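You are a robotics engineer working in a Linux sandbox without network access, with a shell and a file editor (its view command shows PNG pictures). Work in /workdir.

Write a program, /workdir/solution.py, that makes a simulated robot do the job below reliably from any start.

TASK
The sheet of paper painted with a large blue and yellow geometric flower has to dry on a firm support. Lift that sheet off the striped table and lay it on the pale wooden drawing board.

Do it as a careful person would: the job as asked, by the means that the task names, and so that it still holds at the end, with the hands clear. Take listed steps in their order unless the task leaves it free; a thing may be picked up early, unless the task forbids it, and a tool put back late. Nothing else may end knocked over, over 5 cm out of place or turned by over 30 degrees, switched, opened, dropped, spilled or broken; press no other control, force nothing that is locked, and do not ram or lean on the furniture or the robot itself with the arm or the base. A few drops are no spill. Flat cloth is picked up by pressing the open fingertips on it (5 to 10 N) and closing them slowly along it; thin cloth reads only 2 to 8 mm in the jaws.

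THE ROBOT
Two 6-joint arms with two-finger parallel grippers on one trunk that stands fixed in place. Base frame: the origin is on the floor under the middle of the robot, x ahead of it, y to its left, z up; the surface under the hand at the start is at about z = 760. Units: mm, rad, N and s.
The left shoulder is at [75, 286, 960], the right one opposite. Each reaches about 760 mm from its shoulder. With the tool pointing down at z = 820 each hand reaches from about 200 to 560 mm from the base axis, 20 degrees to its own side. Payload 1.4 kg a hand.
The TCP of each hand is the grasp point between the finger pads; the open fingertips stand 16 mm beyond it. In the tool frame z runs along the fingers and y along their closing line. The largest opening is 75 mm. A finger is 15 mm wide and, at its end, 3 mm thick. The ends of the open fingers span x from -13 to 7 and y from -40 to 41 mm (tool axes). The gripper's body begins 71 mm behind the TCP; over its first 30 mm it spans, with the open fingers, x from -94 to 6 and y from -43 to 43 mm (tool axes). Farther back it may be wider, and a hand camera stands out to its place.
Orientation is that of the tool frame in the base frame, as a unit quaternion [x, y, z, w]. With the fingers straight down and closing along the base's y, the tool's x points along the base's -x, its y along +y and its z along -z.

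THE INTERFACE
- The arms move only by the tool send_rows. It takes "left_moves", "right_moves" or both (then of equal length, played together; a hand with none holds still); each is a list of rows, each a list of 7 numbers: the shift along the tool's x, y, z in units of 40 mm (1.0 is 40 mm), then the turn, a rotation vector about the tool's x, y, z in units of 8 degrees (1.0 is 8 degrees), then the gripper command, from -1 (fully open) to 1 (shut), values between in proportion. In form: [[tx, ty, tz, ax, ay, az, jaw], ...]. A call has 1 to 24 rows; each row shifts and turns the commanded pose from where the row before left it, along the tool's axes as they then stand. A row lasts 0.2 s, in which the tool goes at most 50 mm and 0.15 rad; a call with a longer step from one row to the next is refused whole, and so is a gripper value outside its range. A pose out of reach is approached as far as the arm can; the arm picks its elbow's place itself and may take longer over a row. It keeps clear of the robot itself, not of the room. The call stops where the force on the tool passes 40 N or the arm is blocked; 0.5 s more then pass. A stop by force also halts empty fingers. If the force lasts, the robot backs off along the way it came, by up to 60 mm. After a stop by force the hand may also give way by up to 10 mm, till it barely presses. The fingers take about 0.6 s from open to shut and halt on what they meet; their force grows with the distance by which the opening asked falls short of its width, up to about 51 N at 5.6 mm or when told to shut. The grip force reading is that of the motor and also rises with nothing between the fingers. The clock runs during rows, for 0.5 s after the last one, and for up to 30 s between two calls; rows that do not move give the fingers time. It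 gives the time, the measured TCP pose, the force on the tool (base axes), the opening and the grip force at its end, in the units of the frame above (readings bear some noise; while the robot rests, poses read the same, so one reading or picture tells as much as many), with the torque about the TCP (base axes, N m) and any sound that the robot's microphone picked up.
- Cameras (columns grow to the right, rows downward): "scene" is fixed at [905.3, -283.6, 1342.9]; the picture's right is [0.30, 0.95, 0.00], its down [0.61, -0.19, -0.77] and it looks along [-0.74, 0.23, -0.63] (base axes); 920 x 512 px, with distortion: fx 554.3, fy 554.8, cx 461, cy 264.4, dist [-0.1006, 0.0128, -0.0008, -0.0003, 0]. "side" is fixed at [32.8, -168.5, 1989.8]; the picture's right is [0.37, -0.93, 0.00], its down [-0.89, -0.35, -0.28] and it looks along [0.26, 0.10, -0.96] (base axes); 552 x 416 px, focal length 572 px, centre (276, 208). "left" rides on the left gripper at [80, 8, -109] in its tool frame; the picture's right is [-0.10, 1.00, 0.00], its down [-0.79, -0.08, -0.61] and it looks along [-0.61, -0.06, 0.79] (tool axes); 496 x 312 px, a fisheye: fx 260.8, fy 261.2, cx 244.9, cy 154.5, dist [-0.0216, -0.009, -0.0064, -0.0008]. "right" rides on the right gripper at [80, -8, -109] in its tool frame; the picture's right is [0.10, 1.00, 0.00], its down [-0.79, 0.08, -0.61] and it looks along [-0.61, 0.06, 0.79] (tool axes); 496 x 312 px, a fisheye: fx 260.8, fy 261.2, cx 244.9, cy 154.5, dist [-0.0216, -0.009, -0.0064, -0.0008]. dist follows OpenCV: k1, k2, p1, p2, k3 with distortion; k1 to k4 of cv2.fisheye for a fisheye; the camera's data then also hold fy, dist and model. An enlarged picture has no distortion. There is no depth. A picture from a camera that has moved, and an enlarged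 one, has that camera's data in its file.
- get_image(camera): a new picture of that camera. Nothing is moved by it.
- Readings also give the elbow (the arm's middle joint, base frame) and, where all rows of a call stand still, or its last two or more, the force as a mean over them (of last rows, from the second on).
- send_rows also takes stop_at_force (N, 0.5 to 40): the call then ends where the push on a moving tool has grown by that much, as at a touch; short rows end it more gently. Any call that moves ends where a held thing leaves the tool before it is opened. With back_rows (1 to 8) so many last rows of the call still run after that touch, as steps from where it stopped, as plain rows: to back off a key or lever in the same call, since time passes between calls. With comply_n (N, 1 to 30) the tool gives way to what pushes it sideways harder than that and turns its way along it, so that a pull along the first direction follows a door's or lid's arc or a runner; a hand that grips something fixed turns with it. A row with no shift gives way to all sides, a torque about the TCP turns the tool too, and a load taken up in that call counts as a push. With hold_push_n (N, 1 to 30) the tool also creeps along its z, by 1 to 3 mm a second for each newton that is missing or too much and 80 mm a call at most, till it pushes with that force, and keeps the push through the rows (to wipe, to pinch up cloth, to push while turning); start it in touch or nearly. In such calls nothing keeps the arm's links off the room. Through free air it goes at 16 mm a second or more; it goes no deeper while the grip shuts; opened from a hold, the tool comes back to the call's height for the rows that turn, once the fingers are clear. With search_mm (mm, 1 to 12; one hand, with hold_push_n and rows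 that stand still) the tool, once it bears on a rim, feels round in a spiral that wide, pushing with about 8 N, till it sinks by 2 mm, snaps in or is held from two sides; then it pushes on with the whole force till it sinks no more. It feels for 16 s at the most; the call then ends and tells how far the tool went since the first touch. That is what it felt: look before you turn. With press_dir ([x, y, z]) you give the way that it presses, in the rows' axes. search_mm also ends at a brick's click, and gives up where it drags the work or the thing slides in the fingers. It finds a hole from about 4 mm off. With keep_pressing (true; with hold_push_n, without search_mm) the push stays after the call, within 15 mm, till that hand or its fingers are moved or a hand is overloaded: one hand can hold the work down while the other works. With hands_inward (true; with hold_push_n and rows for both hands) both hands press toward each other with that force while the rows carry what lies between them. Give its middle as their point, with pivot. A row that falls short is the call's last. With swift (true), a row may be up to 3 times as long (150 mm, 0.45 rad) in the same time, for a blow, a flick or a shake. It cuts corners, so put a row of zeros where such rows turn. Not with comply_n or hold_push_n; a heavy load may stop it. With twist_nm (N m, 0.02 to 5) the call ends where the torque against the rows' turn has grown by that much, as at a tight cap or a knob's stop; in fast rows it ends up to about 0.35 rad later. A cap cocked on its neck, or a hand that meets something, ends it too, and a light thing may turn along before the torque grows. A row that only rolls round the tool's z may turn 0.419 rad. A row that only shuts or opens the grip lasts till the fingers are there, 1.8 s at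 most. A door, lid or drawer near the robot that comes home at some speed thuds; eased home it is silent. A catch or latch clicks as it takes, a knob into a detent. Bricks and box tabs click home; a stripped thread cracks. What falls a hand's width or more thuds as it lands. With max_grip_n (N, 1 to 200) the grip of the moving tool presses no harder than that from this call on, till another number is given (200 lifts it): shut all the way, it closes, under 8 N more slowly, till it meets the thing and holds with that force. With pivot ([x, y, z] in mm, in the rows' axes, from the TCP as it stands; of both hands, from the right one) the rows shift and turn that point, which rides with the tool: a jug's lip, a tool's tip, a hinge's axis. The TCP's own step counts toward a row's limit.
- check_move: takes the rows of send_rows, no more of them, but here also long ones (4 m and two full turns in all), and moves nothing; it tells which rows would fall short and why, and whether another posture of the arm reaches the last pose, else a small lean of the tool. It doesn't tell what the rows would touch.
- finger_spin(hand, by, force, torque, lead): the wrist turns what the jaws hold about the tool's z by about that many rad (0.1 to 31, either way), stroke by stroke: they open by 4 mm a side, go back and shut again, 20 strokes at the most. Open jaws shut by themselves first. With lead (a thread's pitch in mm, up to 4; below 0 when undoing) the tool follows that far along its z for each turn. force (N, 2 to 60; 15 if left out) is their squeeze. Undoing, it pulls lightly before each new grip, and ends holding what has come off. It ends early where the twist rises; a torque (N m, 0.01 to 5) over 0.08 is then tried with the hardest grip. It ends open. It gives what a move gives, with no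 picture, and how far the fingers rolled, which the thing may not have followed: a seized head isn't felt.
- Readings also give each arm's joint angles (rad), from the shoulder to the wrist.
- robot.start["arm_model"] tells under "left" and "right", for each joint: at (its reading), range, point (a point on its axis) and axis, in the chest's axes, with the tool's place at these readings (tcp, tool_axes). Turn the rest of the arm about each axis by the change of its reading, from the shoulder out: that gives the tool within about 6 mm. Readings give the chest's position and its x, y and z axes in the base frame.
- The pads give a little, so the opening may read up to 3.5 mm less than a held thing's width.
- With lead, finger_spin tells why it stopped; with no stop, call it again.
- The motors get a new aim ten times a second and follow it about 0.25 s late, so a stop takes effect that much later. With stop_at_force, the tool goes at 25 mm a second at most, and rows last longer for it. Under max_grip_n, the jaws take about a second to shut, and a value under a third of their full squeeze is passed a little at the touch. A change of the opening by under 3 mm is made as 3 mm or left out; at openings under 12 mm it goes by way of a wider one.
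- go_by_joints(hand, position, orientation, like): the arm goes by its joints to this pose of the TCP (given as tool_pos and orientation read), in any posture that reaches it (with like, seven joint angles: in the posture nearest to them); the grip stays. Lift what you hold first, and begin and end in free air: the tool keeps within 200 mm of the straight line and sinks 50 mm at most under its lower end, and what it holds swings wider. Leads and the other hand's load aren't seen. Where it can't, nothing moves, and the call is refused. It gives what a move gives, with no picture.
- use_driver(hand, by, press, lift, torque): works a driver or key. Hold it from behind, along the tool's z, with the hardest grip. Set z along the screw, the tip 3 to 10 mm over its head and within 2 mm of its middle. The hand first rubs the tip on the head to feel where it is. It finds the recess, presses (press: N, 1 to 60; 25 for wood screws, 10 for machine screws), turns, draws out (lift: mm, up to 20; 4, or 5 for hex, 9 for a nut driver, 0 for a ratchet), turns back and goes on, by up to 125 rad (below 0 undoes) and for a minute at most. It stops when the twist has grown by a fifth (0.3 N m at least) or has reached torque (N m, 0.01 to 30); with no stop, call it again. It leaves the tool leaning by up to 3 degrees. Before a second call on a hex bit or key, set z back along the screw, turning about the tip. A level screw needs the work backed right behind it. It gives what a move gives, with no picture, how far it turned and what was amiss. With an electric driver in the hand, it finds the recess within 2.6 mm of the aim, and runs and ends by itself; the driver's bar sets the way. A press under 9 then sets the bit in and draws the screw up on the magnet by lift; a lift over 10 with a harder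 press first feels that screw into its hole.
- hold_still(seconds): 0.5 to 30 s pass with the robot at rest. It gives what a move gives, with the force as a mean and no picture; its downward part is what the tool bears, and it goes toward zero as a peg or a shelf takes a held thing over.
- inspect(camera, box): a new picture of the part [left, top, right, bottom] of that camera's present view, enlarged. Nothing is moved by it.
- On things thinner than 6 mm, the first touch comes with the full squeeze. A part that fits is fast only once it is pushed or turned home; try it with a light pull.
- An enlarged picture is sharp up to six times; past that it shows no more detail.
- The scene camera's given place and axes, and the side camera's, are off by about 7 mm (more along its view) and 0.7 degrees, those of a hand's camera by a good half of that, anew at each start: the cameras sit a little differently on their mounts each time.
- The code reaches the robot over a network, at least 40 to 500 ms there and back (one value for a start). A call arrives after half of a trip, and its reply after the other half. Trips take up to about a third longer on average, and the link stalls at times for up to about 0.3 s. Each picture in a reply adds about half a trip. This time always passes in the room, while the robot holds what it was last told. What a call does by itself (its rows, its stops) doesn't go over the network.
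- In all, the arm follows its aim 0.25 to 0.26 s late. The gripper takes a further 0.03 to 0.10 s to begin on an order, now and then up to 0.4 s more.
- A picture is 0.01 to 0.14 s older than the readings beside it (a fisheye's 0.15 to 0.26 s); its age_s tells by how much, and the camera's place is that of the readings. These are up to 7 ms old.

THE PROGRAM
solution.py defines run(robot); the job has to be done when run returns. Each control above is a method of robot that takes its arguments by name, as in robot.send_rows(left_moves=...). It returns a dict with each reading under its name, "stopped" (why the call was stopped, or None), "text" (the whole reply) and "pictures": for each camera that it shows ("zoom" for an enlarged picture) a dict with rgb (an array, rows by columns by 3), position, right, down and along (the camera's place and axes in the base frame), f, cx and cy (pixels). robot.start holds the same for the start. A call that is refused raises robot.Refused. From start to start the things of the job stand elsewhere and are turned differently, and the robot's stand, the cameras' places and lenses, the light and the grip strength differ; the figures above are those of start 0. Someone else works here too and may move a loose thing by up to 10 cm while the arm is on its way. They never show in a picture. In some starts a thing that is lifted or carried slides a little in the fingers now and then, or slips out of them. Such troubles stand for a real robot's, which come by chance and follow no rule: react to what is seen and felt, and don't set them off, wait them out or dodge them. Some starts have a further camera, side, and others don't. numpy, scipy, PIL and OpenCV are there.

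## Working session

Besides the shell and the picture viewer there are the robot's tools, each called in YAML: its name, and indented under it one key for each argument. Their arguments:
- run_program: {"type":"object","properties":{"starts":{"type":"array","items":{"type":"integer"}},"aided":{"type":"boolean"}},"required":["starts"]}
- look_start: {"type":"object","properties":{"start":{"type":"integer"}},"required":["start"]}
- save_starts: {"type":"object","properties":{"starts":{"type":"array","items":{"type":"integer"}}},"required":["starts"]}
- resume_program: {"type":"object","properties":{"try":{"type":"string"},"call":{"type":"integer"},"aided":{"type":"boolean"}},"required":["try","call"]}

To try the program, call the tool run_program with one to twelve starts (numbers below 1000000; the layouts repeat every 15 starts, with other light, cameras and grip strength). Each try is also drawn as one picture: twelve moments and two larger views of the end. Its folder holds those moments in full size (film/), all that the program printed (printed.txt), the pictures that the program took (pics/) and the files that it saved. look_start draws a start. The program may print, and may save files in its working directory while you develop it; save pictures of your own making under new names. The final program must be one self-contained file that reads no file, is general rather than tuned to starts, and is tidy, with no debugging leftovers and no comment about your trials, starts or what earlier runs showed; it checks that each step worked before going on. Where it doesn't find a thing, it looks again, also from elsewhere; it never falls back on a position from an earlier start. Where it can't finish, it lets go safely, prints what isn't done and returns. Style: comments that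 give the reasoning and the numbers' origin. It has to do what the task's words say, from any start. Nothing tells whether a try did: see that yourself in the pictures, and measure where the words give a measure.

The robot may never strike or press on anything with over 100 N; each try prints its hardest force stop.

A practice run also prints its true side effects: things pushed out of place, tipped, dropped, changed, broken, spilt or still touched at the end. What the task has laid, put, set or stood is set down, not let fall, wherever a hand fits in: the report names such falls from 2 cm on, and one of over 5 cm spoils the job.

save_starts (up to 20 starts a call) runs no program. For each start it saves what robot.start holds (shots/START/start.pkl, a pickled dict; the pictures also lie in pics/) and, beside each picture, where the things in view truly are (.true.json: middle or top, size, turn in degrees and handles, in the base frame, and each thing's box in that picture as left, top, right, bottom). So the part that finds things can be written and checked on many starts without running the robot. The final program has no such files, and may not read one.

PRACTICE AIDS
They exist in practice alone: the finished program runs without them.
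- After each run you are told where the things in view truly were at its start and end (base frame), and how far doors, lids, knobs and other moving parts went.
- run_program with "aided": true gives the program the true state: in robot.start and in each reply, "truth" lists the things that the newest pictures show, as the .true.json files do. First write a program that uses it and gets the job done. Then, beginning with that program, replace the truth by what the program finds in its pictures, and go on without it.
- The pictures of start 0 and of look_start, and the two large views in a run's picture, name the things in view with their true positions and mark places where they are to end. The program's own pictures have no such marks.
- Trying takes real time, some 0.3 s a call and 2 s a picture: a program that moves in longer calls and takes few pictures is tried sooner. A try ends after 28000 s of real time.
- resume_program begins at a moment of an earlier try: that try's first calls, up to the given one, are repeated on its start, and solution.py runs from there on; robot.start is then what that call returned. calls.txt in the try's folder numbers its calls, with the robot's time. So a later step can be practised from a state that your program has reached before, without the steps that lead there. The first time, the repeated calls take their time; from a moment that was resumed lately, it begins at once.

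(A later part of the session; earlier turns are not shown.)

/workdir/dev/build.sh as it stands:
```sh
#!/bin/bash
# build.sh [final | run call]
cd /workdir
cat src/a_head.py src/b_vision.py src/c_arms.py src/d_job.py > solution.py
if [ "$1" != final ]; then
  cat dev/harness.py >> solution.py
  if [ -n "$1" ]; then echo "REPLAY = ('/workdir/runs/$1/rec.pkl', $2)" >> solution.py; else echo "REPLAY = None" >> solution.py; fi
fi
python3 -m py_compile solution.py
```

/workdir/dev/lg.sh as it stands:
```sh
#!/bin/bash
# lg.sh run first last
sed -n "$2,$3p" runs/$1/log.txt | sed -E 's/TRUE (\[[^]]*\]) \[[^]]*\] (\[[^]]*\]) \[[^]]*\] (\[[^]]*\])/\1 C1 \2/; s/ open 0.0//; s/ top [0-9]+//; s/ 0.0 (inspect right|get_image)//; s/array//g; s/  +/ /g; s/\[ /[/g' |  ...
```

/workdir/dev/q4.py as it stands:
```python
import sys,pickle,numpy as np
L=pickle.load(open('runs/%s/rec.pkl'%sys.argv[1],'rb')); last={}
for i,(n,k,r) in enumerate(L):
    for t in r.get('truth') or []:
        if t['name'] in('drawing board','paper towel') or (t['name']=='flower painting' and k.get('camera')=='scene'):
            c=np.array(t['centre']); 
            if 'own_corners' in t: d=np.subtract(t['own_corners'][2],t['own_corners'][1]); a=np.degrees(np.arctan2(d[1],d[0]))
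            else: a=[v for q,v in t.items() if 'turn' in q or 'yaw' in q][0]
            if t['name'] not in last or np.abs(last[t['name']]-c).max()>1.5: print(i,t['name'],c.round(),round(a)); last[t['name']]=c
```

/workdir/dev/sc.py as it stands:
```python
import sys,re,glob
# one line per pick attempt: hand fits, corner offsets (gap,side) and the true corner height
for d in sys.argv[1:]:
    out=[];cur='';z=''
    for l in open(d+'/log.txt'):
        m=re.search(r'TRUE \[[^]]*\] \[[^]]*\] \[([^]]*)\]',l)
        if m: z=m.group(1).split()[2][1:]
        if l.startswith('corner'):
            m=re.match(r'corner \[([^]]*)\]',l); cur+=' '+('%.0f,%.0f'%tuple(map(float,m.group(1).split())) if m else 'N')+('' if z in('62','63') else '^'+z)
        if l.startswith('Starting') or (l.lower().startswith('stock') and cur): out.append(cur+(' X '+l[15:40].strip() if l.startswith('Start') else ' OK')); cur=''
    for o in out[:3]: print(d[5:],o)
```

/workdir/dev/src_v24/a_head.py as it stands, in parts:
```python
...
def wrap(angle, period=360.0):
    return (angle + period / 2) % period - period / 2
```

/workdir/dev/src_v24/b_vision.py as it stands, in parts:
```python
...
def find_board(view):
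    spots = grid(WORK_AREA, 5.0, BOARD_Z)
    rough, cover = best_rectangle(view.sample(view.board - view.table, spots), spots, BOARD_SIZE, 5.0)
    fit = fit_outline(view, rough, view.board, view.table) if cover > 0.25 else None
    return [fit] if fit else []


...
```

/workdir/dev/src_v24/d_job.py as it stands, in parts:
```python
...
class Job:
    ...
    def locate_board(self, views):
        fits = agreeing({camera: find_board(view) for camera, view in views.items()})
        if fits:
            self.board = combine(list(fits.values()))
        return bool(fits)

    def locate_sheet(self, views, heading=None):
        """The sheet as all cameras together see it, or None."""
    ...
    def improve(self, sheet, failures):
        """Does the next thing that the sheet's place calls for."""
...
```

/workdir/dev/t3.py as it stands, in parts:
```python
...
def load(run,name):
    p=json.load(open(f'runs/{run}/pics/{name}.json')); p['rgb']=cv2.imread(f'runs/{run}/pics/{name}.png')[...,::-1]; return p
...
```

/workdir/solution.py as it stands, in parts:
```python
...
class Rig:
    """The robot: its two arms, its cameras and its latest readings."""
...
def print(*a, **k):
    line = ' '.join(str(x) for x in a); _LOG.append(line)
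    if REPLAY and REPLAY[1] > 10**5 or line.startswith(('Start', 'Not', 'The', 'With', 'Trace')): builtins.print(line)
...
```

```bash
cd /workdir; python3 dev/sc.py runs/025_start201; python3 dev/q4.py 025_start201;  dev/lg.sh 025_start201 76 118 150; ls runs/025_start201/pics | grep zoom.png | tr '\n' ' '
```

```text
025_start201  6,-5 6,-3 6,-2 4,-0 2,1 2,1 N^71 X the painting is not in th
025_start201  N X the corner is not to be s
025_start201  7,-7 7,-5 7,-0 6,-1 4,-1 2,-0 2,-0 N^72 OK
0 drawing board [338. 184. 763.] 4
0 paper towel [ 520. -245.  760.] -11
3 flower painting [593. -70. 761.] 3
39 flower painting [586. -87. 761.] 7
67 flower painting [602. -74. 761.] 14
81 flower painting [600. -45. 761.] 13
125 flower painting [581. -81. 865.] 5
129 flower painting [338. 172. 866.] 72
137 flower painting [329. 185. 767.] 82
[55] 79.3 L [607.8 -79.9 795. ] F[-4.3 3.2 3.8] w 15.8/0 
[56] 81.0 L [620.6 -55. 793. ] F[-6.1 1. 5.3] w 15.5/0 
[57] 82.3 L [617.2 -61.5 794.3] F[6.5 -1.1 2.7] w 15.5/0 
[58] 83.8 R [540.6 -140.6 802.5] F[-7.1 -1.5 -0.4] w 50.0/0 
[59] [604 -74 761] C1 [553 -172 763]
corner None
Starting over: the corner is not to be seen
[60] 85.3 L [616.7 -59.8 796.3] F[-4.6 2.9 -0.5] w 15.8/0 
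[61] 87.2 L [615. -58. 809.7] F[5.7 -2.3 -3.2] w 15.8/0 
[62] 88.3 L [615.4 -57.6 880.4] F[0.4 0.4 -2.8] w 15.8/0 
[63] 89.5 R [541.8 -141.1 809.7] F[1.5 0.5 -1.6] w 50.0/0 
[64] 91.4 R [527.4 -155.4 825.7] F[8.6 2.3 -1.3] w 50.0/0 
[65] 92.5 R [525.9 -154.6 896.8] F[-8.5 -2.2 -2.7] w 50.0/0 
[66] 96.4 R [284.5 -245.1 981.7] F[4.8 1.5 2.2] w 50.0/0 L [290.3 392.8 980.6] F[0.9 -1.3 -0.6] w 15.8/0 
[67] scene [602 -74 761] C1 [552 -172 763]
sheet scene [616. -87.] 14; side [587. -81.] 14;
Stock [601. -84. 761.] [345. 178. 766.] -238.0
The slide [601.3 -84.1 760. ] [0. 30. 0.]
[71] 102.8 R [607.3 -87.5 912.2] F[-10.6 -2.9 -0.9] w 16.2/0 
[72] 104.8 R [603.3 -82.6 802.6] F[-5.3 -2.9 2.4] w 16.2/0 
[73] 106.5 R [606.5 -84.6 778.6] F[0. -0.2 1.7] w 16.2/0 
[74] 108.4 R [605.6 -69.3 778.2] F[-5.7 -2.4 4.8] w 15.8/0 
[75] 110.3 R [606.9 -51.8 778.3] F[0.8 -2.5 5.3] w 15.8/0 
[76] 111.8 R [605.5 -55.9 798. ] F[-0.8 0.6 -1.6] w 16.2/0 
[77] 113.1 R [605.8 -55.1 804.5] F[-5.1 -1.8 -1.9] w 16.2/0 
[78] 115.0 R [584.1 -68.1 820.8] F[10.1 3.4 -1.9] w 16.2/0 
[79] 116.0 R [586.7 -66.6 889.2] F[1.3 0.2 -1.9] w 16.2/0 
[80] 119.3 R [296.8 -259.8 982.6] F[4.9 -0.1 2.3] w 16.2/0 L [294.8 390.9 980.9] F[-2.1 0.8 -1.2] w 15.8/0 
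[81] scene [600 -45 761] C1 [550 -143 763]
sheet scene [615. -56.] 14; side [587. -49.] 13;
Stock [601. -54. 761.] [345. 178. 766.] -208.0
The pick: heading 58 pull 0 lean 45
[85] 126.1 R [551.6 -155.8 835. ] F[-6.4 -0.4 -1.4] w 51.1/0 L [505.9 -5.8 909. ] F[-3.3 3.2 0.6] w 15.8/0 
[86] [600 -45 761] C1 [550 -143 763]
[87] scene [600 -45 761] C1 [550 -143 763]
002_zoom.png 014_zoom.png 020_zoom.png 023_zoom.png 025_zoom.png 027_zoom.png 030_zoom.png 036_zoom.png 060_zoom.png 071_zoom.png 105_zoom.png 116_zoom.png 122_zoom.png 126_zoom.png 129_zoom.png 131_zoom.png 133_zoom.png 135_zoom.png 141_zoom.png 
```

View /workdir/runs/025_start201/film.png

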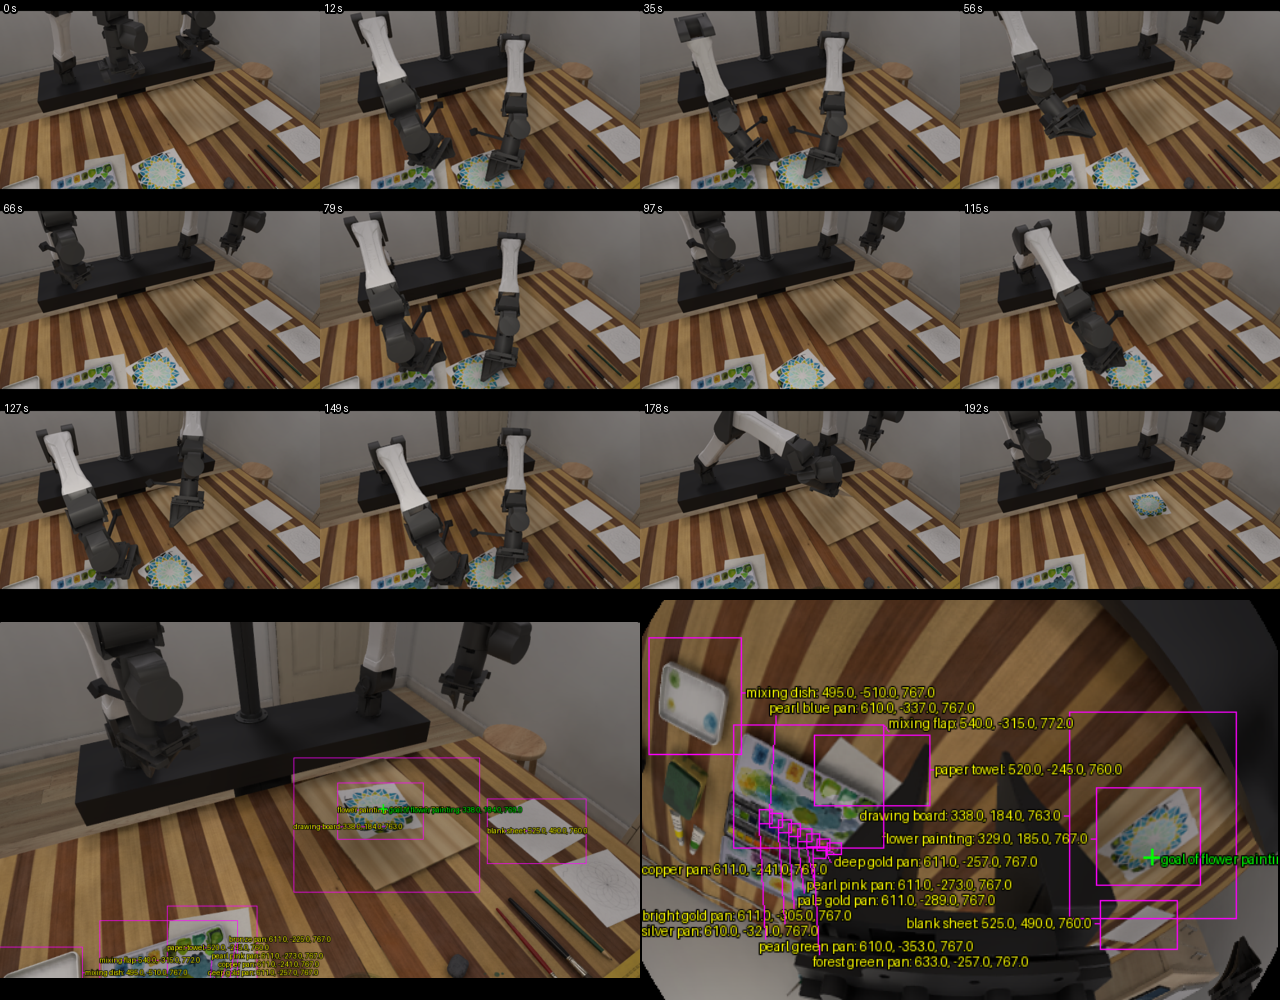

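```bash
cd /workdir; grep -n -i -B0 -A0 "skew\|yaw" dev/e*.py dev/lib*.py dev/k[1-4].py dev/src_v20/*.py | grep -i "#" | cut -c1-220 | head; grep -l -i skew dev/*.py runs/*/solution.py | head -5; cat dev/t3.py | head -30
```

```text
dev/faults.py
runs/016_start7/solution.py
runs/017_start7/solution.py
runs/018_start0/solution.py
runs/018_start5/solution.py
exec(open('src/a_head.py').read()+open('src/b_vision.py').read()+open('src/c_arms.py').read())
import pickle,json
np.set_printoptions(suppress=True,precision=2,linewidth=200)
def load(run,name):
    p=json.load(open(f'runs/{run}/pics/{name}.json')); p['rgb']=cv2.imread(f'runs/{run}/pics/{name}.png')[...,::-1]; return p
class R: start=pickle.load(open('shots/7/start.pkl','rb'))
rig=Rig(R); A=rig.arms['right']; A.opening=50
L=pickle.load(open('runs/015_start7/log.pkl','rb'))
import glob
ims=[]
for f in sorted(glob.glob('runs/015_start7/pics/*zoom.json'))[1:]:
    n=f.split('/')[-1][:-5]; p=load('015_start7',n)
    rig.state=min([e[3] for e in L],key=lambda r:np.linalg.norm(np.array(r['right_tool_pos'])+Rotation.from_quat(r['right_orientation']).apply([80,-8,-109])-p['position']))
    v=View(p,A,rig.first_views['right'].tint)
    sh=find_finger(v,A); print(n,'finger',sh@A.pose()[1],end=' ')
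    if not ims:
        A.mount=-sh@A.pose()[1]; v=View(p,A,rig.first_views['right'].tint)
    d=level(48)
    c=find_corner(v,A,A.tip()+UP*2.5+d*6,48,22)
    im=np.clip(p['rgb']*1.6,0,255).astype(np.uint8)[...,::-1].copy()
    o,pl=finger_face(A); cv2.polylines(im,[v.pixels(o+FINGER_OUTLINE@pl).astype(np.int32)],False,(0,255,0))
    if c is not None:
        print('corner',(c-A.tip())@np.array([d,level(138)]).T)
        cv2.polylines(im,[v.pixels(np.array([c+22*level(3),c,c+22*level(93)])).astype(np.int32)],False,(0,0,255))
    else: print()
    ims.append(im)
while len(ims)%4: ims.append(ims[0]*0)
cv2.imwrite('dev/m.jpg',np.vstack([np.hstack(ims[i:i+4]) for i in range(0,len(ims),4)]))
print(A.posture(48,20)); exec(open('dev/lib1.py').read()); print(tool_R(48,20,90))
```

save_starts:
  starts: [500,501,502,503,504,505,506,507,508,509,510,511,512,513,514,515,516,517,518,519]

```text
shots/500: start.pkl, pics/000_scene.true.json, pics/000_right.true.json, pics/000_left.true.json, pics/000_side.true.json
shots/501: start.pkl, pics/000_scene.true.json, pics/000_right.true.json, pics/000_left.true.json, pics/000_side.true.json
shots/502: start.pkl, pics/000_scene.true.json, pics/000_right.true.json, pics/000_left.true.json, pics/000_side.true.json
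shots/503: start.pkl, pics/000_scene.true.json, pics/000_right.true.json, pics/000_left.true.json, pics/000_side.true.json
shots/504: start.pkl, pics/000_scene.true.json, pics/000_right.true.json, pics/000_left.true.json, pics/000_side.true.json
shots/505: start.pkl, pics/000_scene.true.json, pics/000_right.true.json, pics/000_left.true.json, pics/000_side.true.json
shots/506: start.pkl, pics/000_scene.true.json, pics/000_right.true.json, pics/000_left.true.json, pics/000_side.true.json
shots/507: start.pkl, pics/000_scene.true.json, pics/000_right.true.json, pics/000_left.true.json, pics/000_side.true.json
shots/508: start.pkl, pics/000_scene.true.json, pics/000_right.true.json, pics/000_left.true.json, pics/000_side.true.json
shots/509: start.pkl, pics/000_scene.true.json, pics/000_right.true.json, pics/000_left.true.json, pics/000_side.true.json
shots/510: start.pkl, pics/000_scene.true.json, pics/000_right.true.json, pics/000_left.true.json, pics/000_side.true.json
shots/511: start.pkl, pics/000_scene.true.json, pics/000_right.true.json, pics/000_left.true.json, pics/000_side.true.json
shots/512: start.pkl, pics/000_scene.true.json, pics/000_right.true.json, pics/000_left.true.json, pics/000_side.true.json
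shots/513: start.pkl, pics/000_scene.true.json, pics/000_right.true.json, pics/000_left.true.json, pics/000_side.true.json
shots/514: start.pkl, pics/000_scene.true.json, pics/000_right.true.json, pics/000_left.true.json, pics/000_side.true.json
shots/515: start.pkl, pics/000_scene.true.json, pics/000_right.true.json, pics/000_left.true.json, pics/000_side.true.json
shots/516: start.pkl, pics/000_scene.true.json, pics/000_right.true.json, pics/000_left.true.json, pics/000_side.true.json
shots/517: start.pkl, pics/000_scene.true.json, pics/000_right.true.json, pics/000_left.true.json, pics/000_side.true.json
shots/518: start.pkl, pics/000_scene.true.json, pics/000_right.true.json, pics/000_left.true.json, pics/000_side.true.json
shots/519: start.pkl, pics/000_scene.true.json, pics/000_right.true.json, pics/000_left.true.json, pics/000_side.true.json
```

save_starts:
  starts: [520,521,522,523,524,525,526,527,528,529,530,531,532,533,534,535,536,537,538,539]

```text
shots/520: start.pkl, pics/000_scene.true.json, pics/000_right.true.json, pics/000_left.true.json, pics/000_side.true.json
shots/521: start.pkl, pics/000_scene.true.json, pics/000_right.true.json, pics/000_left.true.json, pics/000_side.true.json
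shots/522: start.pkl, pics/000_scene.true.json, pics/000_right.true.json, pics/000_left.true.json, pics/000_side.true.json
shots/523: start.pkl, pics/000_scene.true.json, pics/000_right.true.json, pics/000_left.true.json, pics/000_side.true.json
shots/524: start.pkl, pics/000_scene.true.json, pics/000_right.true.json, pics/000_left.true.json, pics/000_side.true.json
shots/525: start.pkl, pics/000_scene.true.json, pics/000_right.true.json, pics/000_left.true.json, pics/000_side.true.json
shots/526: start.pkl, pics/000_scene.true.json, pics/000_right.true.json, pics/000_left.true.json, pics/000_side.true.json
shots/527: start.pkl, pics/000_scene.true.json, pics/000_right.true.json, pics/000_left.true.json, pics/000_side.true.json
shots/528: start.pkl, pics/000_scene.true.json, pics/000_right.true.json, pics/000_left.true.json, pics/000_side.true.json
shots/529: start.pkl, pics/000_scene.true.json, pics/000_right.true.json, pics/000_left.true.json, pics/000_side.true.json
shots/530: start.pkl, pics/000_scene.true.json, pics/000_right.true.json, pics/000_left.true.json, pics/000_side.true.json
shots/531: start.pkl, pics/000_scene.true.json, pics/000_right.true.json, pics/000_left.true.json, pics/000_side.true.json
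shots/532: start.pkl, pics/000_scene.true.json, pics/000_right.true.json, pics/000_left.true.json, pics/000_side.true.json
shots/533: start.pkl, pics/000_scene.true.json, pics/000_right.true.json, pics/000_left.true.json, pics/000_side.true.json
shots/534: start.pkl, pics/000_scene.true.json, pics/000_right.true.json, pics/000_left.true.json, pics/000_side.true.json
shots/535: start.pkl, pics/000_scene.true.json, pics/000_right.true.json, pics/000_left.true.json, pics/000_side.true.json
shots/536: start.pkl, pics/000_scene.true.json, pics/000_right.true.json, pics/000_left.true.json, pics/000_side.true.json
shots/537: start.pkl, pics/000_scene.true.json, pics/000_right.true.json, pics/000_left.true.json, pics/000_side.true.json
shots/538: start.pkl, pics/000_scene.true.json, pics/000_right.true.json, pics/000_left.true.json, pics/000_side.true.json
shots/539: start.pkl, pics/000_scene.true.json, pics/000_right.true.json, pics/000_left.true.json, pics/000_side.true.json
```

```bash
cd /workdir; cat > dev/t10.py <<'E'
import sys,pickle,glob,json
exec(''.join(open('src/'+f).read() for f in ('a_head.py','b_vision.py','c_arms.py','d_job.py'))); np.set_printoptions(suppress=True,precision=0,linewidth=200)
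def job(s):
    class R: start=pickle.load(open('shots/%d/start.pkl'%s,'rb'))
    T={}
    for f in glob.glob('shots/%d/pics/*.true.json'%s):
        d=json.load(open(f)); d=d if isinstance(d,list) else next(v for v in d.values() if isinstance(v,list))
        for t in d: T[t['name']]=t
    j=Job(R); v=j.rig.first_views; out=[]
    nb=[c[:2] for c,w in v.items() if find_board(w)]
    if not j.locate_board(v): return '%d NO BOARD'%s
    sheet=j.locate_sheet(v)
    if sheet is None: return '%d NO SHEET'%s
    j.slide=lambda spot,shift: out.append('SLIDE %s'%shift[:2])
    j.pick_up=lambda sh,h,pull,ax: out.append('h%.0f p%d l%.0f'%(h,pull,np.degrees(np.arccos(-ax[2,2]))))
    j.carry=lambda:0; j.set_down=lambda a:0
    j.improve(sheet,0)
    return '%d B%.0f %s S%.0f a%.0f %s %s'%(s,np.linalg.norm((j.board.middle-T['drawing board']['centre'])[:2]),'/'.join(nb),np.linalg.norm((sheet.middle-T['flower painting']['centre'])[:2]),wrap(sheet.heading,180),'/'.join(c[:2] for c in j.sightings),out[0])
from multiprocessing import Pool
r=Pool(4).map(job,range(int(sys.argv[1]),int(sys.argv[2])))
for i in range(0,len(r),2): print(r[i].ljust(58),r[i+1])
E
python3 dev/t10.py 500 540; grep -i -h "skew" runs/016_start7/solution.py | head -5 | cut -c1-200
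```

```text
500 B3 sc/ri/le/si S12 a2 sc/ri/si h47 p0 l45              501 B4 sc/ri/le/si S6 a2 sc/ri/si h47 p0 l45
502 B8 sc/ri/le/si S5 a1 sc/ri/si h46 p8 l45               503 B1 sc/ri/le/si S10 a3 sc/ri/si h48 p8 l45
504 B2 sc/ri/le/si S7 a2 sc/ri h47 p16 l45                 505 B5 sc/ri/le/si S5 a2 sc/ri/si h47 p8 l45
506 B4 sc/ri/le/si S11 a3 sc/ri/si h48 p24 l60             507 B3 sc/ri/le/si S10 a2 sc/si h47 p8 l60
508 B5 sc/ri/le/si S6 a3 sc/si h48 p0 l45                  509 B2 sc/ri/le/si S7 a2 sc/ri/si h47 p8 l45
510 B5 sc/ri/le/si S5 a2 sc/ri/si h47 p8 l45               511 B6 sc/ri/le/si S8 a3 sc/si h48 p8 l45
512 B5 sc/ri/le/si S5 a3 sc/ri/si h48 p8 l45               513 B2 sc/ri/le/si S7 a3 sc/si h48 p8 l60
514 B4 sc/ri/le/si S7 a2 sc/ri/si h47 p8 l60               515 B4 sc/ri/le/si S5 a3 sc/ri/si h48 p8 l45
516 B2 sc/ri/le/si S13 a2 sc/ri h47 p0 l45                 517 B7 sc/ri/le/si S13 a2 sc/ri/si h47 p8 l45
518 B6 sc/ri/le/si S8 a2 sc/ri/si h47 p8 l45               519 B0 sc/ri/le/si S9 a2 sc/ri/si h47 p16 l45
520 B10 sc/ri/le/si S8 a2 sc/ri/si h47 p8 l52              521 B2 sc/ri/le/si S11 a3 sc/ri/si h48 p16 l60
522 B2 sc/ri/le/si S9 a2 sc/si h47 p8 l60                  523 B2 sc/ri/le/si S8 a2 sc/ri/si h47 p8 l45
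524 B4 sc/ri/le/si S11 a3 sc/ri/si h48 p8 l45              525 B2 sc/ri/le/si S11 a2 sc/si h47 p8 l45
526 B8 sc/ri/le/si S11 a3 sc/ri/si h48 p8 l45              527 B4 sc/ri/le/si S9 a3 sc/ri/si h48 p8 l45
528 B2 sc/ri/le/si S3 a2 sc/si h47 p8 l60                  529 B6 sc/ri/le/si S19 a2 ri/si h47 p8 l52
530 B2 sc/ri/le/si S2 a2 sc/ri/si h47 p0 l45               531 B6 sc/ri/le S13 a2 sc/ri/si h47 p8 l45
532 B1 sc/ri/le S2 a3 sc/si h48 p8 l45                     533 B3 sc/ri/le/si S7 a2 sc/ri/si h47 p0 l45
534 B7 sc/ri/le/si S14 a2 sc/ri/le/si h47 p8 l45           535 B3 sc/ri/le/si S4 a2 sc/ri/si h47 p8 l45
536 B11 sc/ri/le/si S12 a2 sc/ri/si h47 p16 l60            537 B5 sc/ri/le/si S5 a2 sc/ri/si h47 p8 l60
538 B8 sc/ri/le/si S11 a2 sc/ri/le/si h47 p8 l45           539 B5 sc/ri/le/si S6 a2 sc/ri/si h47 p0 l45
    def posture(self, heading, lean, skew=0.0):
        """Fingers leaning from the vertical to point along heading, then skewed in the plane of the pads."""
        return turns.as_matrix() @ rot([0, -np.radians(skew), 0])
UPRIGHT, RAMP, SKEW = 20.0, 54.0, 15.0
            axes = taker.posture(heading, UPRIGHT + (RAMP - UPRIGHT) * part, SKEW * part)
```

```bash
cd /workdir; cat > dev/faults2.py <<'E'

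# ---- development only: as if there were no side camera
_init = Rig.__init__
def _init2(self, robot):
    _init(self, robot); del self.first_views['side']
Rig.__init__ = _init2
E
dev/build.sh; cat dev/faults2.py >> solution.py
```

```text
(no output)
```

run_program:
  starts: [529,506,525,534]
  aided: true

```text
start 529: the program ran to its end; ended at 337 s after 254 calls; force stops 0; side effects: tin was pushed out of place; picture: runs/028_start529/film.png
truly, at the start (base frame, mm): flower painting middle [643.0, -70.0, 761.0], its own corners [[564.0, 12.0, 762.0], [575.0, -156.0, 763.0], [720.0, -150.0, 762.0], [714.0, 15.0, 762.0]], 0% lying open; drawing board middle [375.0, 212.0, 763.0], turned 90.0 degrees; paper towel middle [570.0, -245.0, 760.0], its own corners [[517.0, -164.0, 761.0], [490.0, -301.0, 760.0], [623.0, -327.0, 760.0], [649.0, -189.0, 761.0]], 0% lying open; brush drawer middle [396.0, 290.0, 648.0], slid to 0.0 (shut 0.0, open 300.0); mixing flap middle [590.0, -315.0, 772.0], turned to 180.0 degrees (shut 0.0, open 180.0); bronze pan middle [661.0, -225.0, 767.0], turned -90.0 degrees; copper pan middle [661.0, -241.0, 767.0], turned -90.0 degrees; deep gold pan middle [661.0, -257.0, 767.0], turned -90.0 degrees; olive pan middle [683.0, -225.0, 767.0], turned -90.0 degrees; pearl pink pan middle [661.0, -273.0, 767.0], turned -90.0 degrees; sap green pan middle [683.0, -241.0, 767.0], turned -90.0 degrees; pale gold pan middle [661.0, -289.0, 767.0], turned -90.0 degrees; forest green pan middle [683.0, -257.0, 767.0], turned -90.0 degrees; bright gold pan middle [661.0, -305.0, 767.0], turned -90.0 degrees; blank sheet middle [575.0, 490.0, 760.0], its own corners [[494.0, 567.0, 761.0], [506.0, 402.0, 761.0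], [656.0, 413.0, 761.0], [644.0, 578.0, 761.0]], 0% lying open; indigo pan middle [683.0, -273.0, 767.0], turned -90.0 degrees
truly, at the end (base frame, mm): flower painting middle [647.0, -55.0, 761.0], its own corners [[571.0, 29.0, 762.0], [578.0, -140.0, 763.0], [722.0, -137.0, 762.0], [721.0, 29.0, 762.0]], 0% lying open; drawing board middle [375.0, 212.0, 763.0], turned 90.0 degrees; mixing flap middle [563.0, -251.0, 772.0], turned to 180.0 degrees (shut 0.0, open 180.0); paper towel middle [567.0, -210.0, 761.0], its own corners [[546.0, -115.0, 761.0], [477.0, -234.0, 762.0], [588.0, -305.0, 760.0], [661.0, -185.0, 761.0]], 0% lying open; brush drawer middle [396.0, 290.0, 648.0], slid to 0.0 (shut 0.0, open 300.0); pearl green pan middle [600.0, -322.0, 767.0], turned -125.0 degrees; mint pan middle [591.0, -374.0, 767.0], turned -125.0 degrees; pearl blue pan middle [609.0, -309.0, 767.0], turned -125.0 degrees; blank sheet middle [575.0, 490.0, 760.0], its own corners [[494.0, 567.0, 761.0], [506.0, 402.0, 761.0], [656.0, 413.0, 761.0], [644.0, 578.0, 761.0]], 0% lying open; lime pan middle [600.0, -361.0, 767.0], turned -125.0 degrees; deep blue pan middle [609.0, -347.0, 767.0], turned -125.0 degrees; silver pan middle [618.0, -296.0, 767.0], turned -125.0 degrees; ultramarine pan middle [618.0, -334.0, 767.0], turned -125.0 degrees; bright gold pan middle [627.0, -282.0, 767.0], turned -125.0 degrees; cobalt pan middle [627.0, -321.0, 767.0], turned -125.0 degrees; pale gold pan middle [637.0, -269.0, 767.0], turned -125.0 degrees
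truly, parts that move: brush drawer slides from 0 (shut) to 300 (open) mm: 0 at the start, 0 to 0 on the way, 0 at the end; mixing flap turns from 0 (shut) to 180 (open) degrees: 180 at the start, 180 to 180 on the way, 180 at the end; tube drawer slides from 0 (shut) to 300 (open) mm: 0 at the start, 0 to 0 on the way, 0 at the end
The slide [633.1 -50.  760. ] [ 0. 15.  0.]
The slide [ 623.5 -332.   760. ] [-90.  75.   0.]
The slide [ 466.5 -313.3  760. ] [-15.   0.   0.]
The slide [ 467.2 -316.3  760. ] [ 0. 15.  0.]
The slide [ 466.1 -314.   760. ] [-15.   0.   0.]
The slide [ 467.5 -311.3  760. ] [-15.   0.   0.]
The slide [ 583.4 -223.8  760. ] [-15.  30.   0.]
The slide [ 581.9 -245.9  760. ] [-30.  30.   0.]
The slide [ 578.4 -252.7  760. ] [-45.  30.   0.]
The slide [ 580.6 -302.   760. ] [-90.  30.   0.]
The slide [ 454.2 -258.9  760. ] [30. 30.  0.]
Not done: the painting or the board is not to be seen

start 506: the program ran to its end; ended at 271 s after 172 calls; force stops 0; side effects: none; picture: runs/028_start506/film.png
truly, at the start (base frame, mm): flower painting middle [643.0, -70.0, 761.0], its own corners [[564.0, 12.0, 762.0], [575.0, -157.0, 763.0], [720.0, -150.0, 762.0], [714.0, 15.0, 762.0]], 0% lying open; drawing board middle [363.0, 99.0, 763.0], turned -67.0 degrees; paper towel middle [570.0, -245.0, 760.0], its own corners [[517.0, -164.0, 761.0], [490.0, -301.0, 760.0], [623.0, -327.0, 760.0], [649.0, -189.0, 761.0]], 0% lying open; mixing flap middle [590.0, -315.0, 772.0], turned to 180.0 degrees (shut 0.0, open 180.0); bronze pan middle [661.0, -225.0, 767.0], turned -90.0 degrees; copper pan middle [661.0, -241.0, 767.0], turned -90.0 degrees; deep gold pan middle [661.0, -257.0, 767.0], turned -90.0 degrees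; pearl pink pan middle [661.0, -273.0, 767.0], turned -90.0 degrees; olive pan middle [683.0, -225.0, 767.0], turned -90.0 degrees; pale gold pan middle [661.0, -289.0, 767.0], turned -90.0 degrees; sap green pan middle [683.0, -241.0, 767.0], turned -90.0 degrees; bright gold pan middle [661.0, -305.0, 767.0], turned -90.0 degrees; forest green pan middle [683.0, -257.0, 767.0], turned -90.0 degrees; indigo pan middle [683.0, -273.0, 767.0], turned -90.0 degrees; silver pan middle [660.0, -321.0, 767.0], turned -90.0 degrees; viridian pan middle [683.0, -289.0, 767.0], turned -90.0 degrees
truly, at the end (base frame, mm): flower painting middle [360.0, 120.0, 767.0], its own corners [[401.0, 226.0, 768.0], [252.0, 145.0, 769.0], [319.0, 17.0, 768.0], [467.0, 92.0, 768.0]], 0% lying open; drawing board middle [355.0, 114.0, 763.0], turned -63.0 degrees; paper towel middle [571.0, -245.0, 761.0], its own corners [[520.0, -165.0, 773.0], [490.0, -299.0, 760.0], [622.0, -327.0, 760.0], [651.0, -190.0, 761.0]], 0% lying open; mixing flap middle [590.0, -315.0, 772.0], turned to 180.0 degrees (shut 0.0, open 180.0); blank sheet middle [575.0, 490.0, 760.0], its own corners [[495.0, 567.0, 761.0], [506.0, 402.0, 761.0], [656.0, 413.0, 761.0], [644.0, 577.0, 761.0]], 0% lying open; mixing dish middle [545.0, -510.0, 767.0], turned -87.0 degrees; deep gold pan middle [661.0, -257.0, 767.0], turned -90.0 degrees; copper pan middle [661.0, -241.0, 767.0], turned -90.0 degrees; pearl pink pan middle [661.0, -273.0, 767.0], turned -90.0 degrees; bronze pan middle [661.0, -225.0, 767.0], turned -90.0 degrees; pale gold pan middle [661.0, -289.0, 767.0], turned -90.0 degrees; bright gold pan middle [661.0, -305.0, 767.0], turned -90.0 degrees; silver pan middle [660.0, -321.0, 767.0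], turned -90.0 degrees; pearl blue pan middle [660.0, -337.0, 767.0], turned -90.0 degrees; pearl green pan middle [660.0, -353.0, 767.0], turned -90.0 degrees; forest green pan middle [683.0, -257.0, 767.0], turned -90.0 degrees
truly, parts that move: mixing flap turns from 0 (shut) to 180 (open) degrees: 180 at the start, 180 to 180 on the way, 180 at the end
The pick: heading 48 pull 0 lean 52
Starting over: the corner does not ride up the pad
The pick: heading 37 pull 0 lean 60
Starting over: the corner does not ride up the pad
The slide [615.5 -83.3 760. ] [-30.  15.   0.]
The slide [584.4 -75.9 760. ] [-22.2  12.9   0. ]
The pick: heading 71 pull 0 lean 45
Starting over: the corner is not to be seen
The pick: heading 70 pull 0 lean 45
The painting lies on the drawing board.

start 525: the program ran to its end; ended at 237 s after 147 calls; force stops 0; side effects: none; picture: runs/028_start525/film.png
truly, at the start (base frame, mm): flower painting middle [593.0, -120.0, 761.0], its own corners [[514.0, -38.0, 762.0], [525.0, -207.0, 763.0], [670.0, -200.0, 762.0], [664.0, -35.0, 762.0]], 0% lying open; drawing board middle [267.0, -72.0, 763.0], turned 88.0 degrees; paper towel middle [520.0, -295.0, 760.0], its own corners [[467.0, -214.0, 761.0], [440.0, -351.0, 760.0], [573.0, -377.0, 760.0], [599.0, -239.0, 761.0]], 0% lying open; mixing flap middle [540.0, -365.0, 772.0], turned to 180.0 degrees (shut 0.0, open 180.0); bronze pan middle [611.0, -275.0, 767.0], turned -90.0 degrees; copper pan middle [611.0, -291.0, 767.0], turned -90.0 degrees; deep gold pan middle [611.0, -307.0, 767.0], turned -90.0 degrees; pearl pink pan middle [611.0, -323.0, 767.0], turned -90.0 degrees; pale gold pan middle [611.0, -339.0, 767.0], turned -90.0 degrees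; olive pan middle [633.0, -275.0, 767.0], turned -90.0 degrees; bright gold pan middle [611.0, -355.0, 767.0], turned -90.0 degrees; sap green pan middle [633.0, -291.0, 767.0], turned -90.0 degrees; forest green pan middle [633.0, -307.0, 767.0], turned -90.0 degrees; silver pan middle [610.0, -371.0, 767.0], turned -90.0 degrees; indigo pan middle [633.0, -323.0, 767.0], turned -90.0 degrees; pearl blue pan middle [610.0, -387.0, 767.0], turned -90.0 degrees
truly, at the end (base frame, mm): flower painting middle [252.0, -76.0, 767.0], its own corners [[161.0, -146.0, 768.0], [330.0, -153.0, 769.0], [340.0, -9.0, 768.0], [175.0, 4.0, 768.0]], 0% lying open; drawing board middle [267.0, -72.0, 763.0], turned 88.0 degrees; paper towel middle [520.0, -295.0, 760.0], its own corners [[467.0, -214.0, 761.0], [440.0, -351.0, 760.0], [573.0, -377.0, 760.0], [599.0, -239.0, 761.0]], 0% lying open; blank sheet middle [525.0, 440.0, 760.0], its own corners [[445.0, 517.0, 761.0], [456.0, 352.0, 761.0], [606.0, 363.0, 761.0], [594.0, 527.0, 761.0]], 0% lying open; mixing flap middle [540.0, -365.0, 772.0], turned to 180.0 degrees (shut 0.0, open 180.0); bronze pan middle [611.0, -275.0, 767.0], turned -90.0 degrees; copper pan middle [611.0, -291.0, 767.0], turned -90.0 degrees; deep gold pan middle [611.0, -307.0, 767.0], turned -90.0 degrees; pearl pink pan middle [611.0, -323.0, 767.0], turned -90.0 degrees; pale gold pan middle [611.0, -339.0, 767.0], turned -90.0 degrees; bright gold pan middle [611.0, -355.0, 767.0], turned -90.0 degrees; silver pan middle [610.0, -371.0, 767.0], turned -90.0 degrees; olive pan middle [633.0, -275.0, 767.0], turned -90.0 degrees; sap green pan middle [633.0, -291.0, 767.0], turned -90.0 degrees; forest green pan middle [633.0, -307.0, 767.0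], turned -90.0 degrees; pearl blue pan middle [610.0, -387.0, 767.0], turned -90.0 degrees
truly, parts that move: mixing flap turns from 0 (shut) to 180 (open) degrees: 180 at the start, 180 to 180 on the way, 180 at the end
The pick: heading 47 pull 8 lean 45
Starting over: the left hand cannot reach [ 631. -110.  754.]
The pick: heading 47 pull 8 lean 45
Starting over: stopped in row 5 (left hand): the arm was blocked; the commanded pose is now the measured one
Withdrawing again: the left hand cannot reach [ 639. -117.  803.]
The slide [ 580.8 -113.1  760. ] [ 0. 15.  0.]
The pick: heading 43 pull 0 lean 45
Starting over: the left hand cannot reach [633. -95. 754.]
Withdrawing again: the left hand cannot reach [624. -94. 884.]
The pick: heading 43 pull 0 lean 45
Starting over: the left hand cannot reach [634. -95. 754.]
Withdrawing again: the left hand cannot reach [624. -95. 866.]
The slide [587.  -96.3 760. ] [-15.   0.   0.]
The pick: heading 45 pull 0 lean 45
The painting lies on the drawing board.

start 534: the program ran to its end; ended at 77 s after 49 calls; force stops 0; side effects: none; picture: runs/028_start534/film.png
truly, at the start (base frame, mm): flower painting middle [593.0, -70.0, 761.0], its own corners [[514.0, 12.0, 762.0], [525.0, -157.0, 763.0], [670.0, -150.0, 762.0], [664.0, 15.0, 762.0]], 0% lying open; drawing board middle [339.0, 161.0, 763.0], turned 99.0 degrees; paper towel middle [520.0, -245.0, 760.0], its own corners [[467.0, -164.0, 761.0], [440.0, -301.0, 760.0], [573.0, -327.0, 760.0], [599.0, -189.0, 761.0]], 0% lying open; blank sheet middle [525.0, 490.0, 760.0], its own corners [[445.0, 567.0, 761.0], [456.0, 402.0, 761.0], [606.0, 413.0, 761.0], [594.0, 577.0, 761.0]], 0% lying open; mixing flap middle [540.0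, -315.0, 772.0], turned to 180.0 degrees (shut 0.0, open 180.0); bronze pan middle [611.0, -225.0, 767.0], turned -90.0 degrees; kneaded eraser middle [714.0, 108.0, 766.0]; copper pan middle [611.0, -241.0, 767.0], turned -90.0 degrees
truly, at the end (base frame, mm): flower painting middle [338.0, 159.0, 767.0], its own corners [[242.0, 98.0, 768.0], [410.0, 76.0, 769.0], [432.0, 219.0, 768.0], [269.0, 246.0, 768.0]], 0% lying open; drawing board middle [339.0, 161.0, 763.0], turned 99.0 degrees; paper towel middle [520.0, -245.0, 760.0], its own corners [[467.0, -164.0, 761.0], [440.0, -301.0, 760.0], [573.0, -327.0, 760.0], [599.0, -189.0, 761.0]], 0% lying open; mixing flap middle [540.0, -315.0, 772.0], turned to 180.0 degrees (shut 0.0, open 180.0); blank sheet middle [525.0, 490.0, 760.0], its own corners [[445.0, 567.0, 761.0], [456.0, 402.0, 761.0], [606.0, 413.0, 761.0], [594.0, 577.0, 761.0]], 0% lying open; deep gold pan middle [611.0, -257.0, 767.0], turned -90.0 degrees; copper pan middle [611.0, -241.0, 767.0], turned -90.0 degrees; pearl pink pan middle [611.0, -273.0, 767.0], turned -90.0 degrees; bronze pan middle [611.0, -225.0, 767.0], turned -90.0 degrees; pale gold pan middle [611.0, -289.0, 767.0], turned -90.0 degrees; bright gold pan middle [611.0, -305.0, 767.0], turned -90.0 degrees; silver pan middle [610.0, -321.0, 767.0], turned -90.0 degrees; mixing dish middle [495.0, -510.0, 767.0], turned -87.0 degrees; pearl blue pan middle [610.0, -337.0, 767.0], turned -90.0 degrees; pearl green pan middle [610.0, -353.0, 767.0], turned -90.0 degrees; forest green pan middle [633.0, -257.0, 767.0], turned -90.0 degrees
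truly, parts that move: mixing flap turns from 0 (shut) to 180 (open) degrees: 180 at the start, 180 to 180 on the way, 180 at the end
The pick: heading 47 pull 8 lean 45
The painting lies on the drawing board.
```

```bash
cd /workdir; grep -nE "^(Stock|The |sheet|Start|correct)" runs/028_start529/log.txt | cut -c1-130 | head -14; ls runs/028_start529/pics | grep png | head -14 | tr '\n' ' '; python3 - <<'E'
import cv2,glob,numpy as np
fs=sorted(glob.glob('/workdir/runs/028_start529/pics/*.png'))
pick=[f for f in fs if 'side' not in f][:6]
ims=[]
for f in pick:
    im=cv2.imread(f); im=cv2.resize(im,(520,int(im.shape[0]*520/im.shape[1]))); c=np.zeros((330,520,3),np.uint8); c[:im.shape[0]]=im; cv2.putText(c,f[-14:],(3,14),0,.5,(0,255,0),1); ims.append(c)
cv2.imwrite('/workdir/dev/m.jpg',np.vstack([np.hstack(ims[:3]),np.hstack(ims[3:])]))
E
```

```text
1:sheet right [633. -50.] 1;
2:Stock [633. -50. 761.] [381. 216. 766.] -195.0
3:The slide [633.1 -50.  760. ] [ 0. 15.  0.]
16:sheet right [ 624. -332.] 90;
17:Stock [ 624. -332.  761.] [379. 212. 766.] -437.0
18:The slide [ 623.5 -332.   760. ] [-90.  75.   0.]
34:sheet
39:sheet
44:sheet
49:sheet right [ 467. -313.] -10;
50:Stock [ 467. -313.  761.] [379. 214. 766.] -440.0
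51:The slide [ 466.5 -313.3  760. ] [-15.   0.   0.]
64:sheet
69:sheet
000_left.png 000_right.png 000_scene.png 000_side.png 013_scene.png 014_right.png 015_left.png 032_scene.png 033_right.png 034_left.png 036_scene.png 037_right.png 038_left.png 040_scene.png 
```

View /workdir/dev/m.jpg

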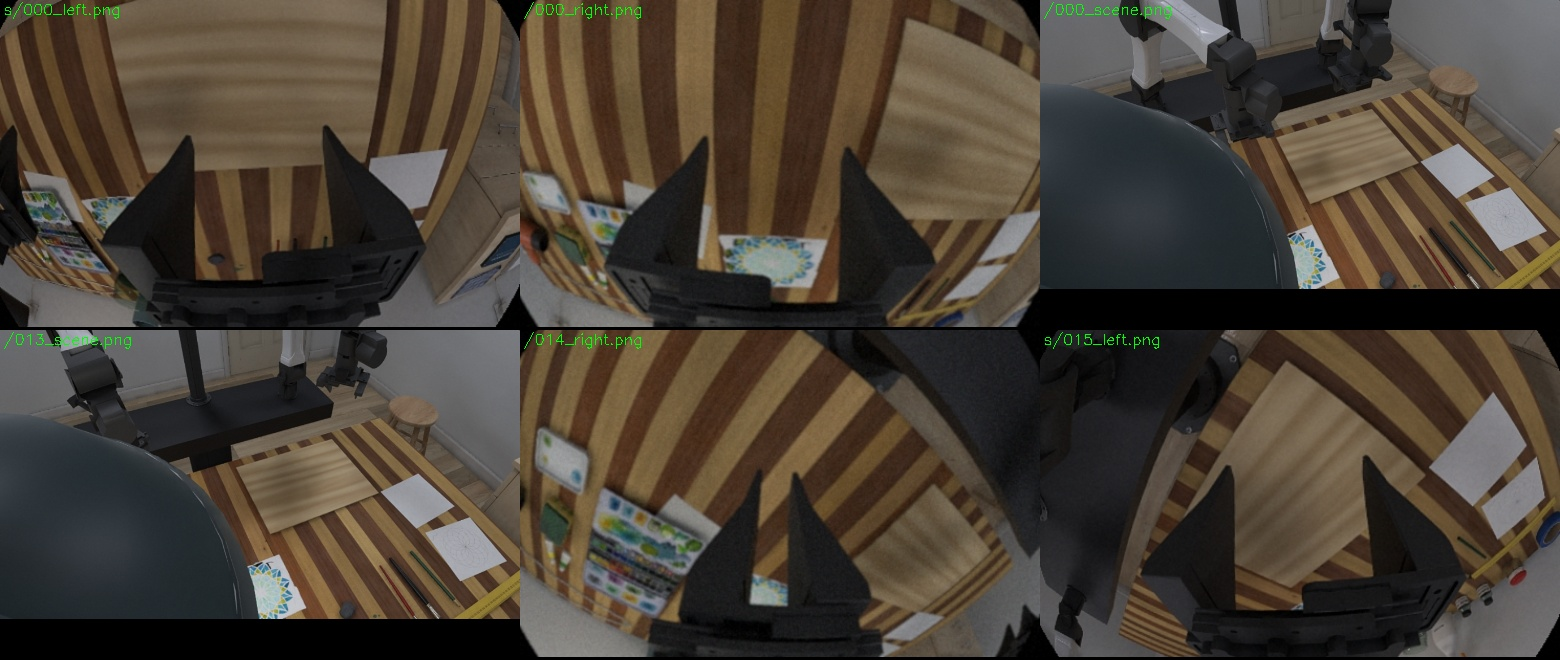

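```bash
cd /workdir; grep -nE "^(Stock|The |sheet|Start|correct)" runs/028_start506/log.txt | cut -c1-110 | head -8; echo; dev/lg.sh 028_start525 1 48 150 | grep -vE '^\[[0-9]+\] (\[|scene)'; python3 - <<'E'
import pickle,numpy as np
np.set_printoptions(suppress=True,precision=2,linewidth=200)
L=pickle.load(open('/workdir/runs/028_start525/rec.pkl','rb'))
print(np.array(L[0][2]['arm_model']['left']['range']).T)
for i,(n,k,r) in enumerate(L[:40]):
    if 'left_moves' in k: print(i,np.array(r['left_joint angles']))
E
```

```text
1:sheet scene [640. -58.] 3; right [634. -47.] 5;
2:Stock [638. -57. 761.] [365. 103. 766.] -179.0
3:The pick: heading 48 pull 0 lean 52
9:sheet scene [640. -58.] 3; right [641. -59.] 3; left [637. -77.] -1;
10:correct right [0.7 2.6 6.6] [ 2.1 -0.1 -0.4]
11:correct left [-3.8 10.   6.9] [-0.1  2.   3.9]
45:Starting over: the corner does not ride up the pad
56:sheet scene [630. -73.] -8;

sheet scene [584. -117.] 2;
Stock [584. -117. 761.] [272. -71. 766.] -260.0
The pick: heading 47 pull 8 lean 45
[1] 4.1 R [513.7 -207.2 835.9] F[-3.5 0.8 1.5] w 49.6/0 L [500.4 -45.8 905.9] F[-0.9 0.8 1. ] w 16.1/0 
sheet right [614. -133.] -7; left [613. -109.] 4;
correct right [2.6 0.1 5.9] [-1.5 -0.2 5.5]
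correct left [4.7 -4.3 26.3] [-0.7 -2.5 -4.9]
[6] 9.2 L [622.6 -97.9 774.6] F[-6.7 3.3 2.4] w 16.1/0 
Starting over: the left hand cannot reach [631. -110. 754.]
[7] 10.7 L [618. -96.5 772.1] F[5.1 -2.4 -1.5] w 16.1/0 
[8] 12.8 L [617.9 -95. 794.8] F[-14.2 6.5 1.7] w 16.1/0 
[9] 14.1 L [612.3 -91.8 844.7] F[7.9 -4.2 -1.2] w 16.1/0 
[10] 15.5 R [512.9 -207. 841.6] F[3. 1.1 -2.8] w 49.6/0 
[11] 17.6 R [499. -220.7 859.5] F[6.5 -0.6 -0.3] w 49.6/0 
[12] 18.9 R [498.6 -219.3 930.4] F[0.9 -0.4 -4.2] w 49.6/0 
[13] 22.9 R [284.3 -245.4 982.1] F[4.9 0.5 2.2] w 49.6/0 L [285.1 390. 976.2] F[1.8 -0.5 -1. ] w 16.1/0 
sheet scene [583. -116.] 2;
Stock [583. -116. 761.] [264. -70. 766.] -268.0
The pick: heading 47 pull 8 lean 45
[17] 29.4 R [512.4 -206.2 835. ] F[-8.2 0.6 1.4] w 49.6/0 L [498.6 -49.9 911. ] F[-6.9 5.3 0.1] w 16.1/0 
sheet right [614. -134.] -6; left [611. -109.] 4;
correct right [1.8 0.4 6.9] [-1.7 -0.1 5.3]
correct left [4.9 -4.4 27.1] [-0.4 -2.4 -4.7]
[22] 34.7 L [618.6 -96.2 758.5] F[10.3 -6.4 -4.4] w 16.1/0 
[23] 37.0 L [630.2 -107.3 761.5] F[4.8 -2.2 0.9] w 16.1/0 stopped in row 5 (left hand): the arm was blocked; the commanded pose is now the measured on
Starting over: stopped in row 5 (left hand): the arm was blocked; the commanded pose is now the measured one
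[24] 38.5 L [631.8 -108.6 774.3] F[-1.7 0.2 -0.6] w 15.8/0 
Withdrawing again: the left hand cannot reach [639. -117. 803.]
[25] 40.0 L [626.1 -105.3 775.1] F[-8.6 5.6 0.3] w 16.1/0 
[26] 42.1 L [619.5 -101.3 775.6] F[0. 1.2 -3.2] w 16.1/0 
[27] 43.3 L [614. -97.8 828.7] F[3.2 -2.8 -1.9] w 16.1/0 
[28] 44.8 R [510.7 -206.2 839.9] F[-0.4 0.3 -2. ] w 49.6/0 
[29] 46.8 R [496.7 -220.6 857.1] F[10. 0.9 -1.3] w 49.6/0 
[30] 48.2 R [497. -221.7 927.4] F[8.8 -0.2 1.2] w 49.6/0 
[31] 52.2 R [285.1 -246.2 980.3] F[4.6 0. 0.8] w 49.6/0 L [290.1 394.7 984.5] F[3.1 0.7 1.6] w 16.1/0 
[[-2.58 -1.54  0.    0.03 -1.54  0.03 -2.06]
 [ 3.02  2.06  0.    3.05  1.54  3.11  2.06]]
1 [0.54 0.6  0.   1.63 0.15 1.41 1.42]
6 [0.53 1.5  0.   0.41 0.51 1.46 1.49]
7 [0.53 1.51 0.   0.38 0.56 1.46 1.49]
8 [0.53 1.36 0.   0.62 0.43 1.46 1.49]
9 [0.53 1.37 0.   0.37 0.72 1.46 1.49]
13 [-0.21 -0.02  0.    1.87  1.32  1.58 -1.08]
17 [0.55 0.59 0.   1.63 0.15 1.41 1.43]
22 [0.53 1.5  0.   0.47 0.46 1.46 1.49]
23 [0.53 1.56 0.   0.39 0.4  1.46 1.49]
24 [0.53 1.5  0.   0.47 0.36 1.45 1.49]
25 [0.53 1.48 0.   0.5  0.38 1.45 1.49]
26 [0.53 1.4  0.   0.66 0.31 1.46 1.49]
27 [0.53 1.24 0.   0.76 0.37 1.45 1.49]
31 [-0.22 -0.01  0.    1.82  1.35  1.59 -1.09]
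```

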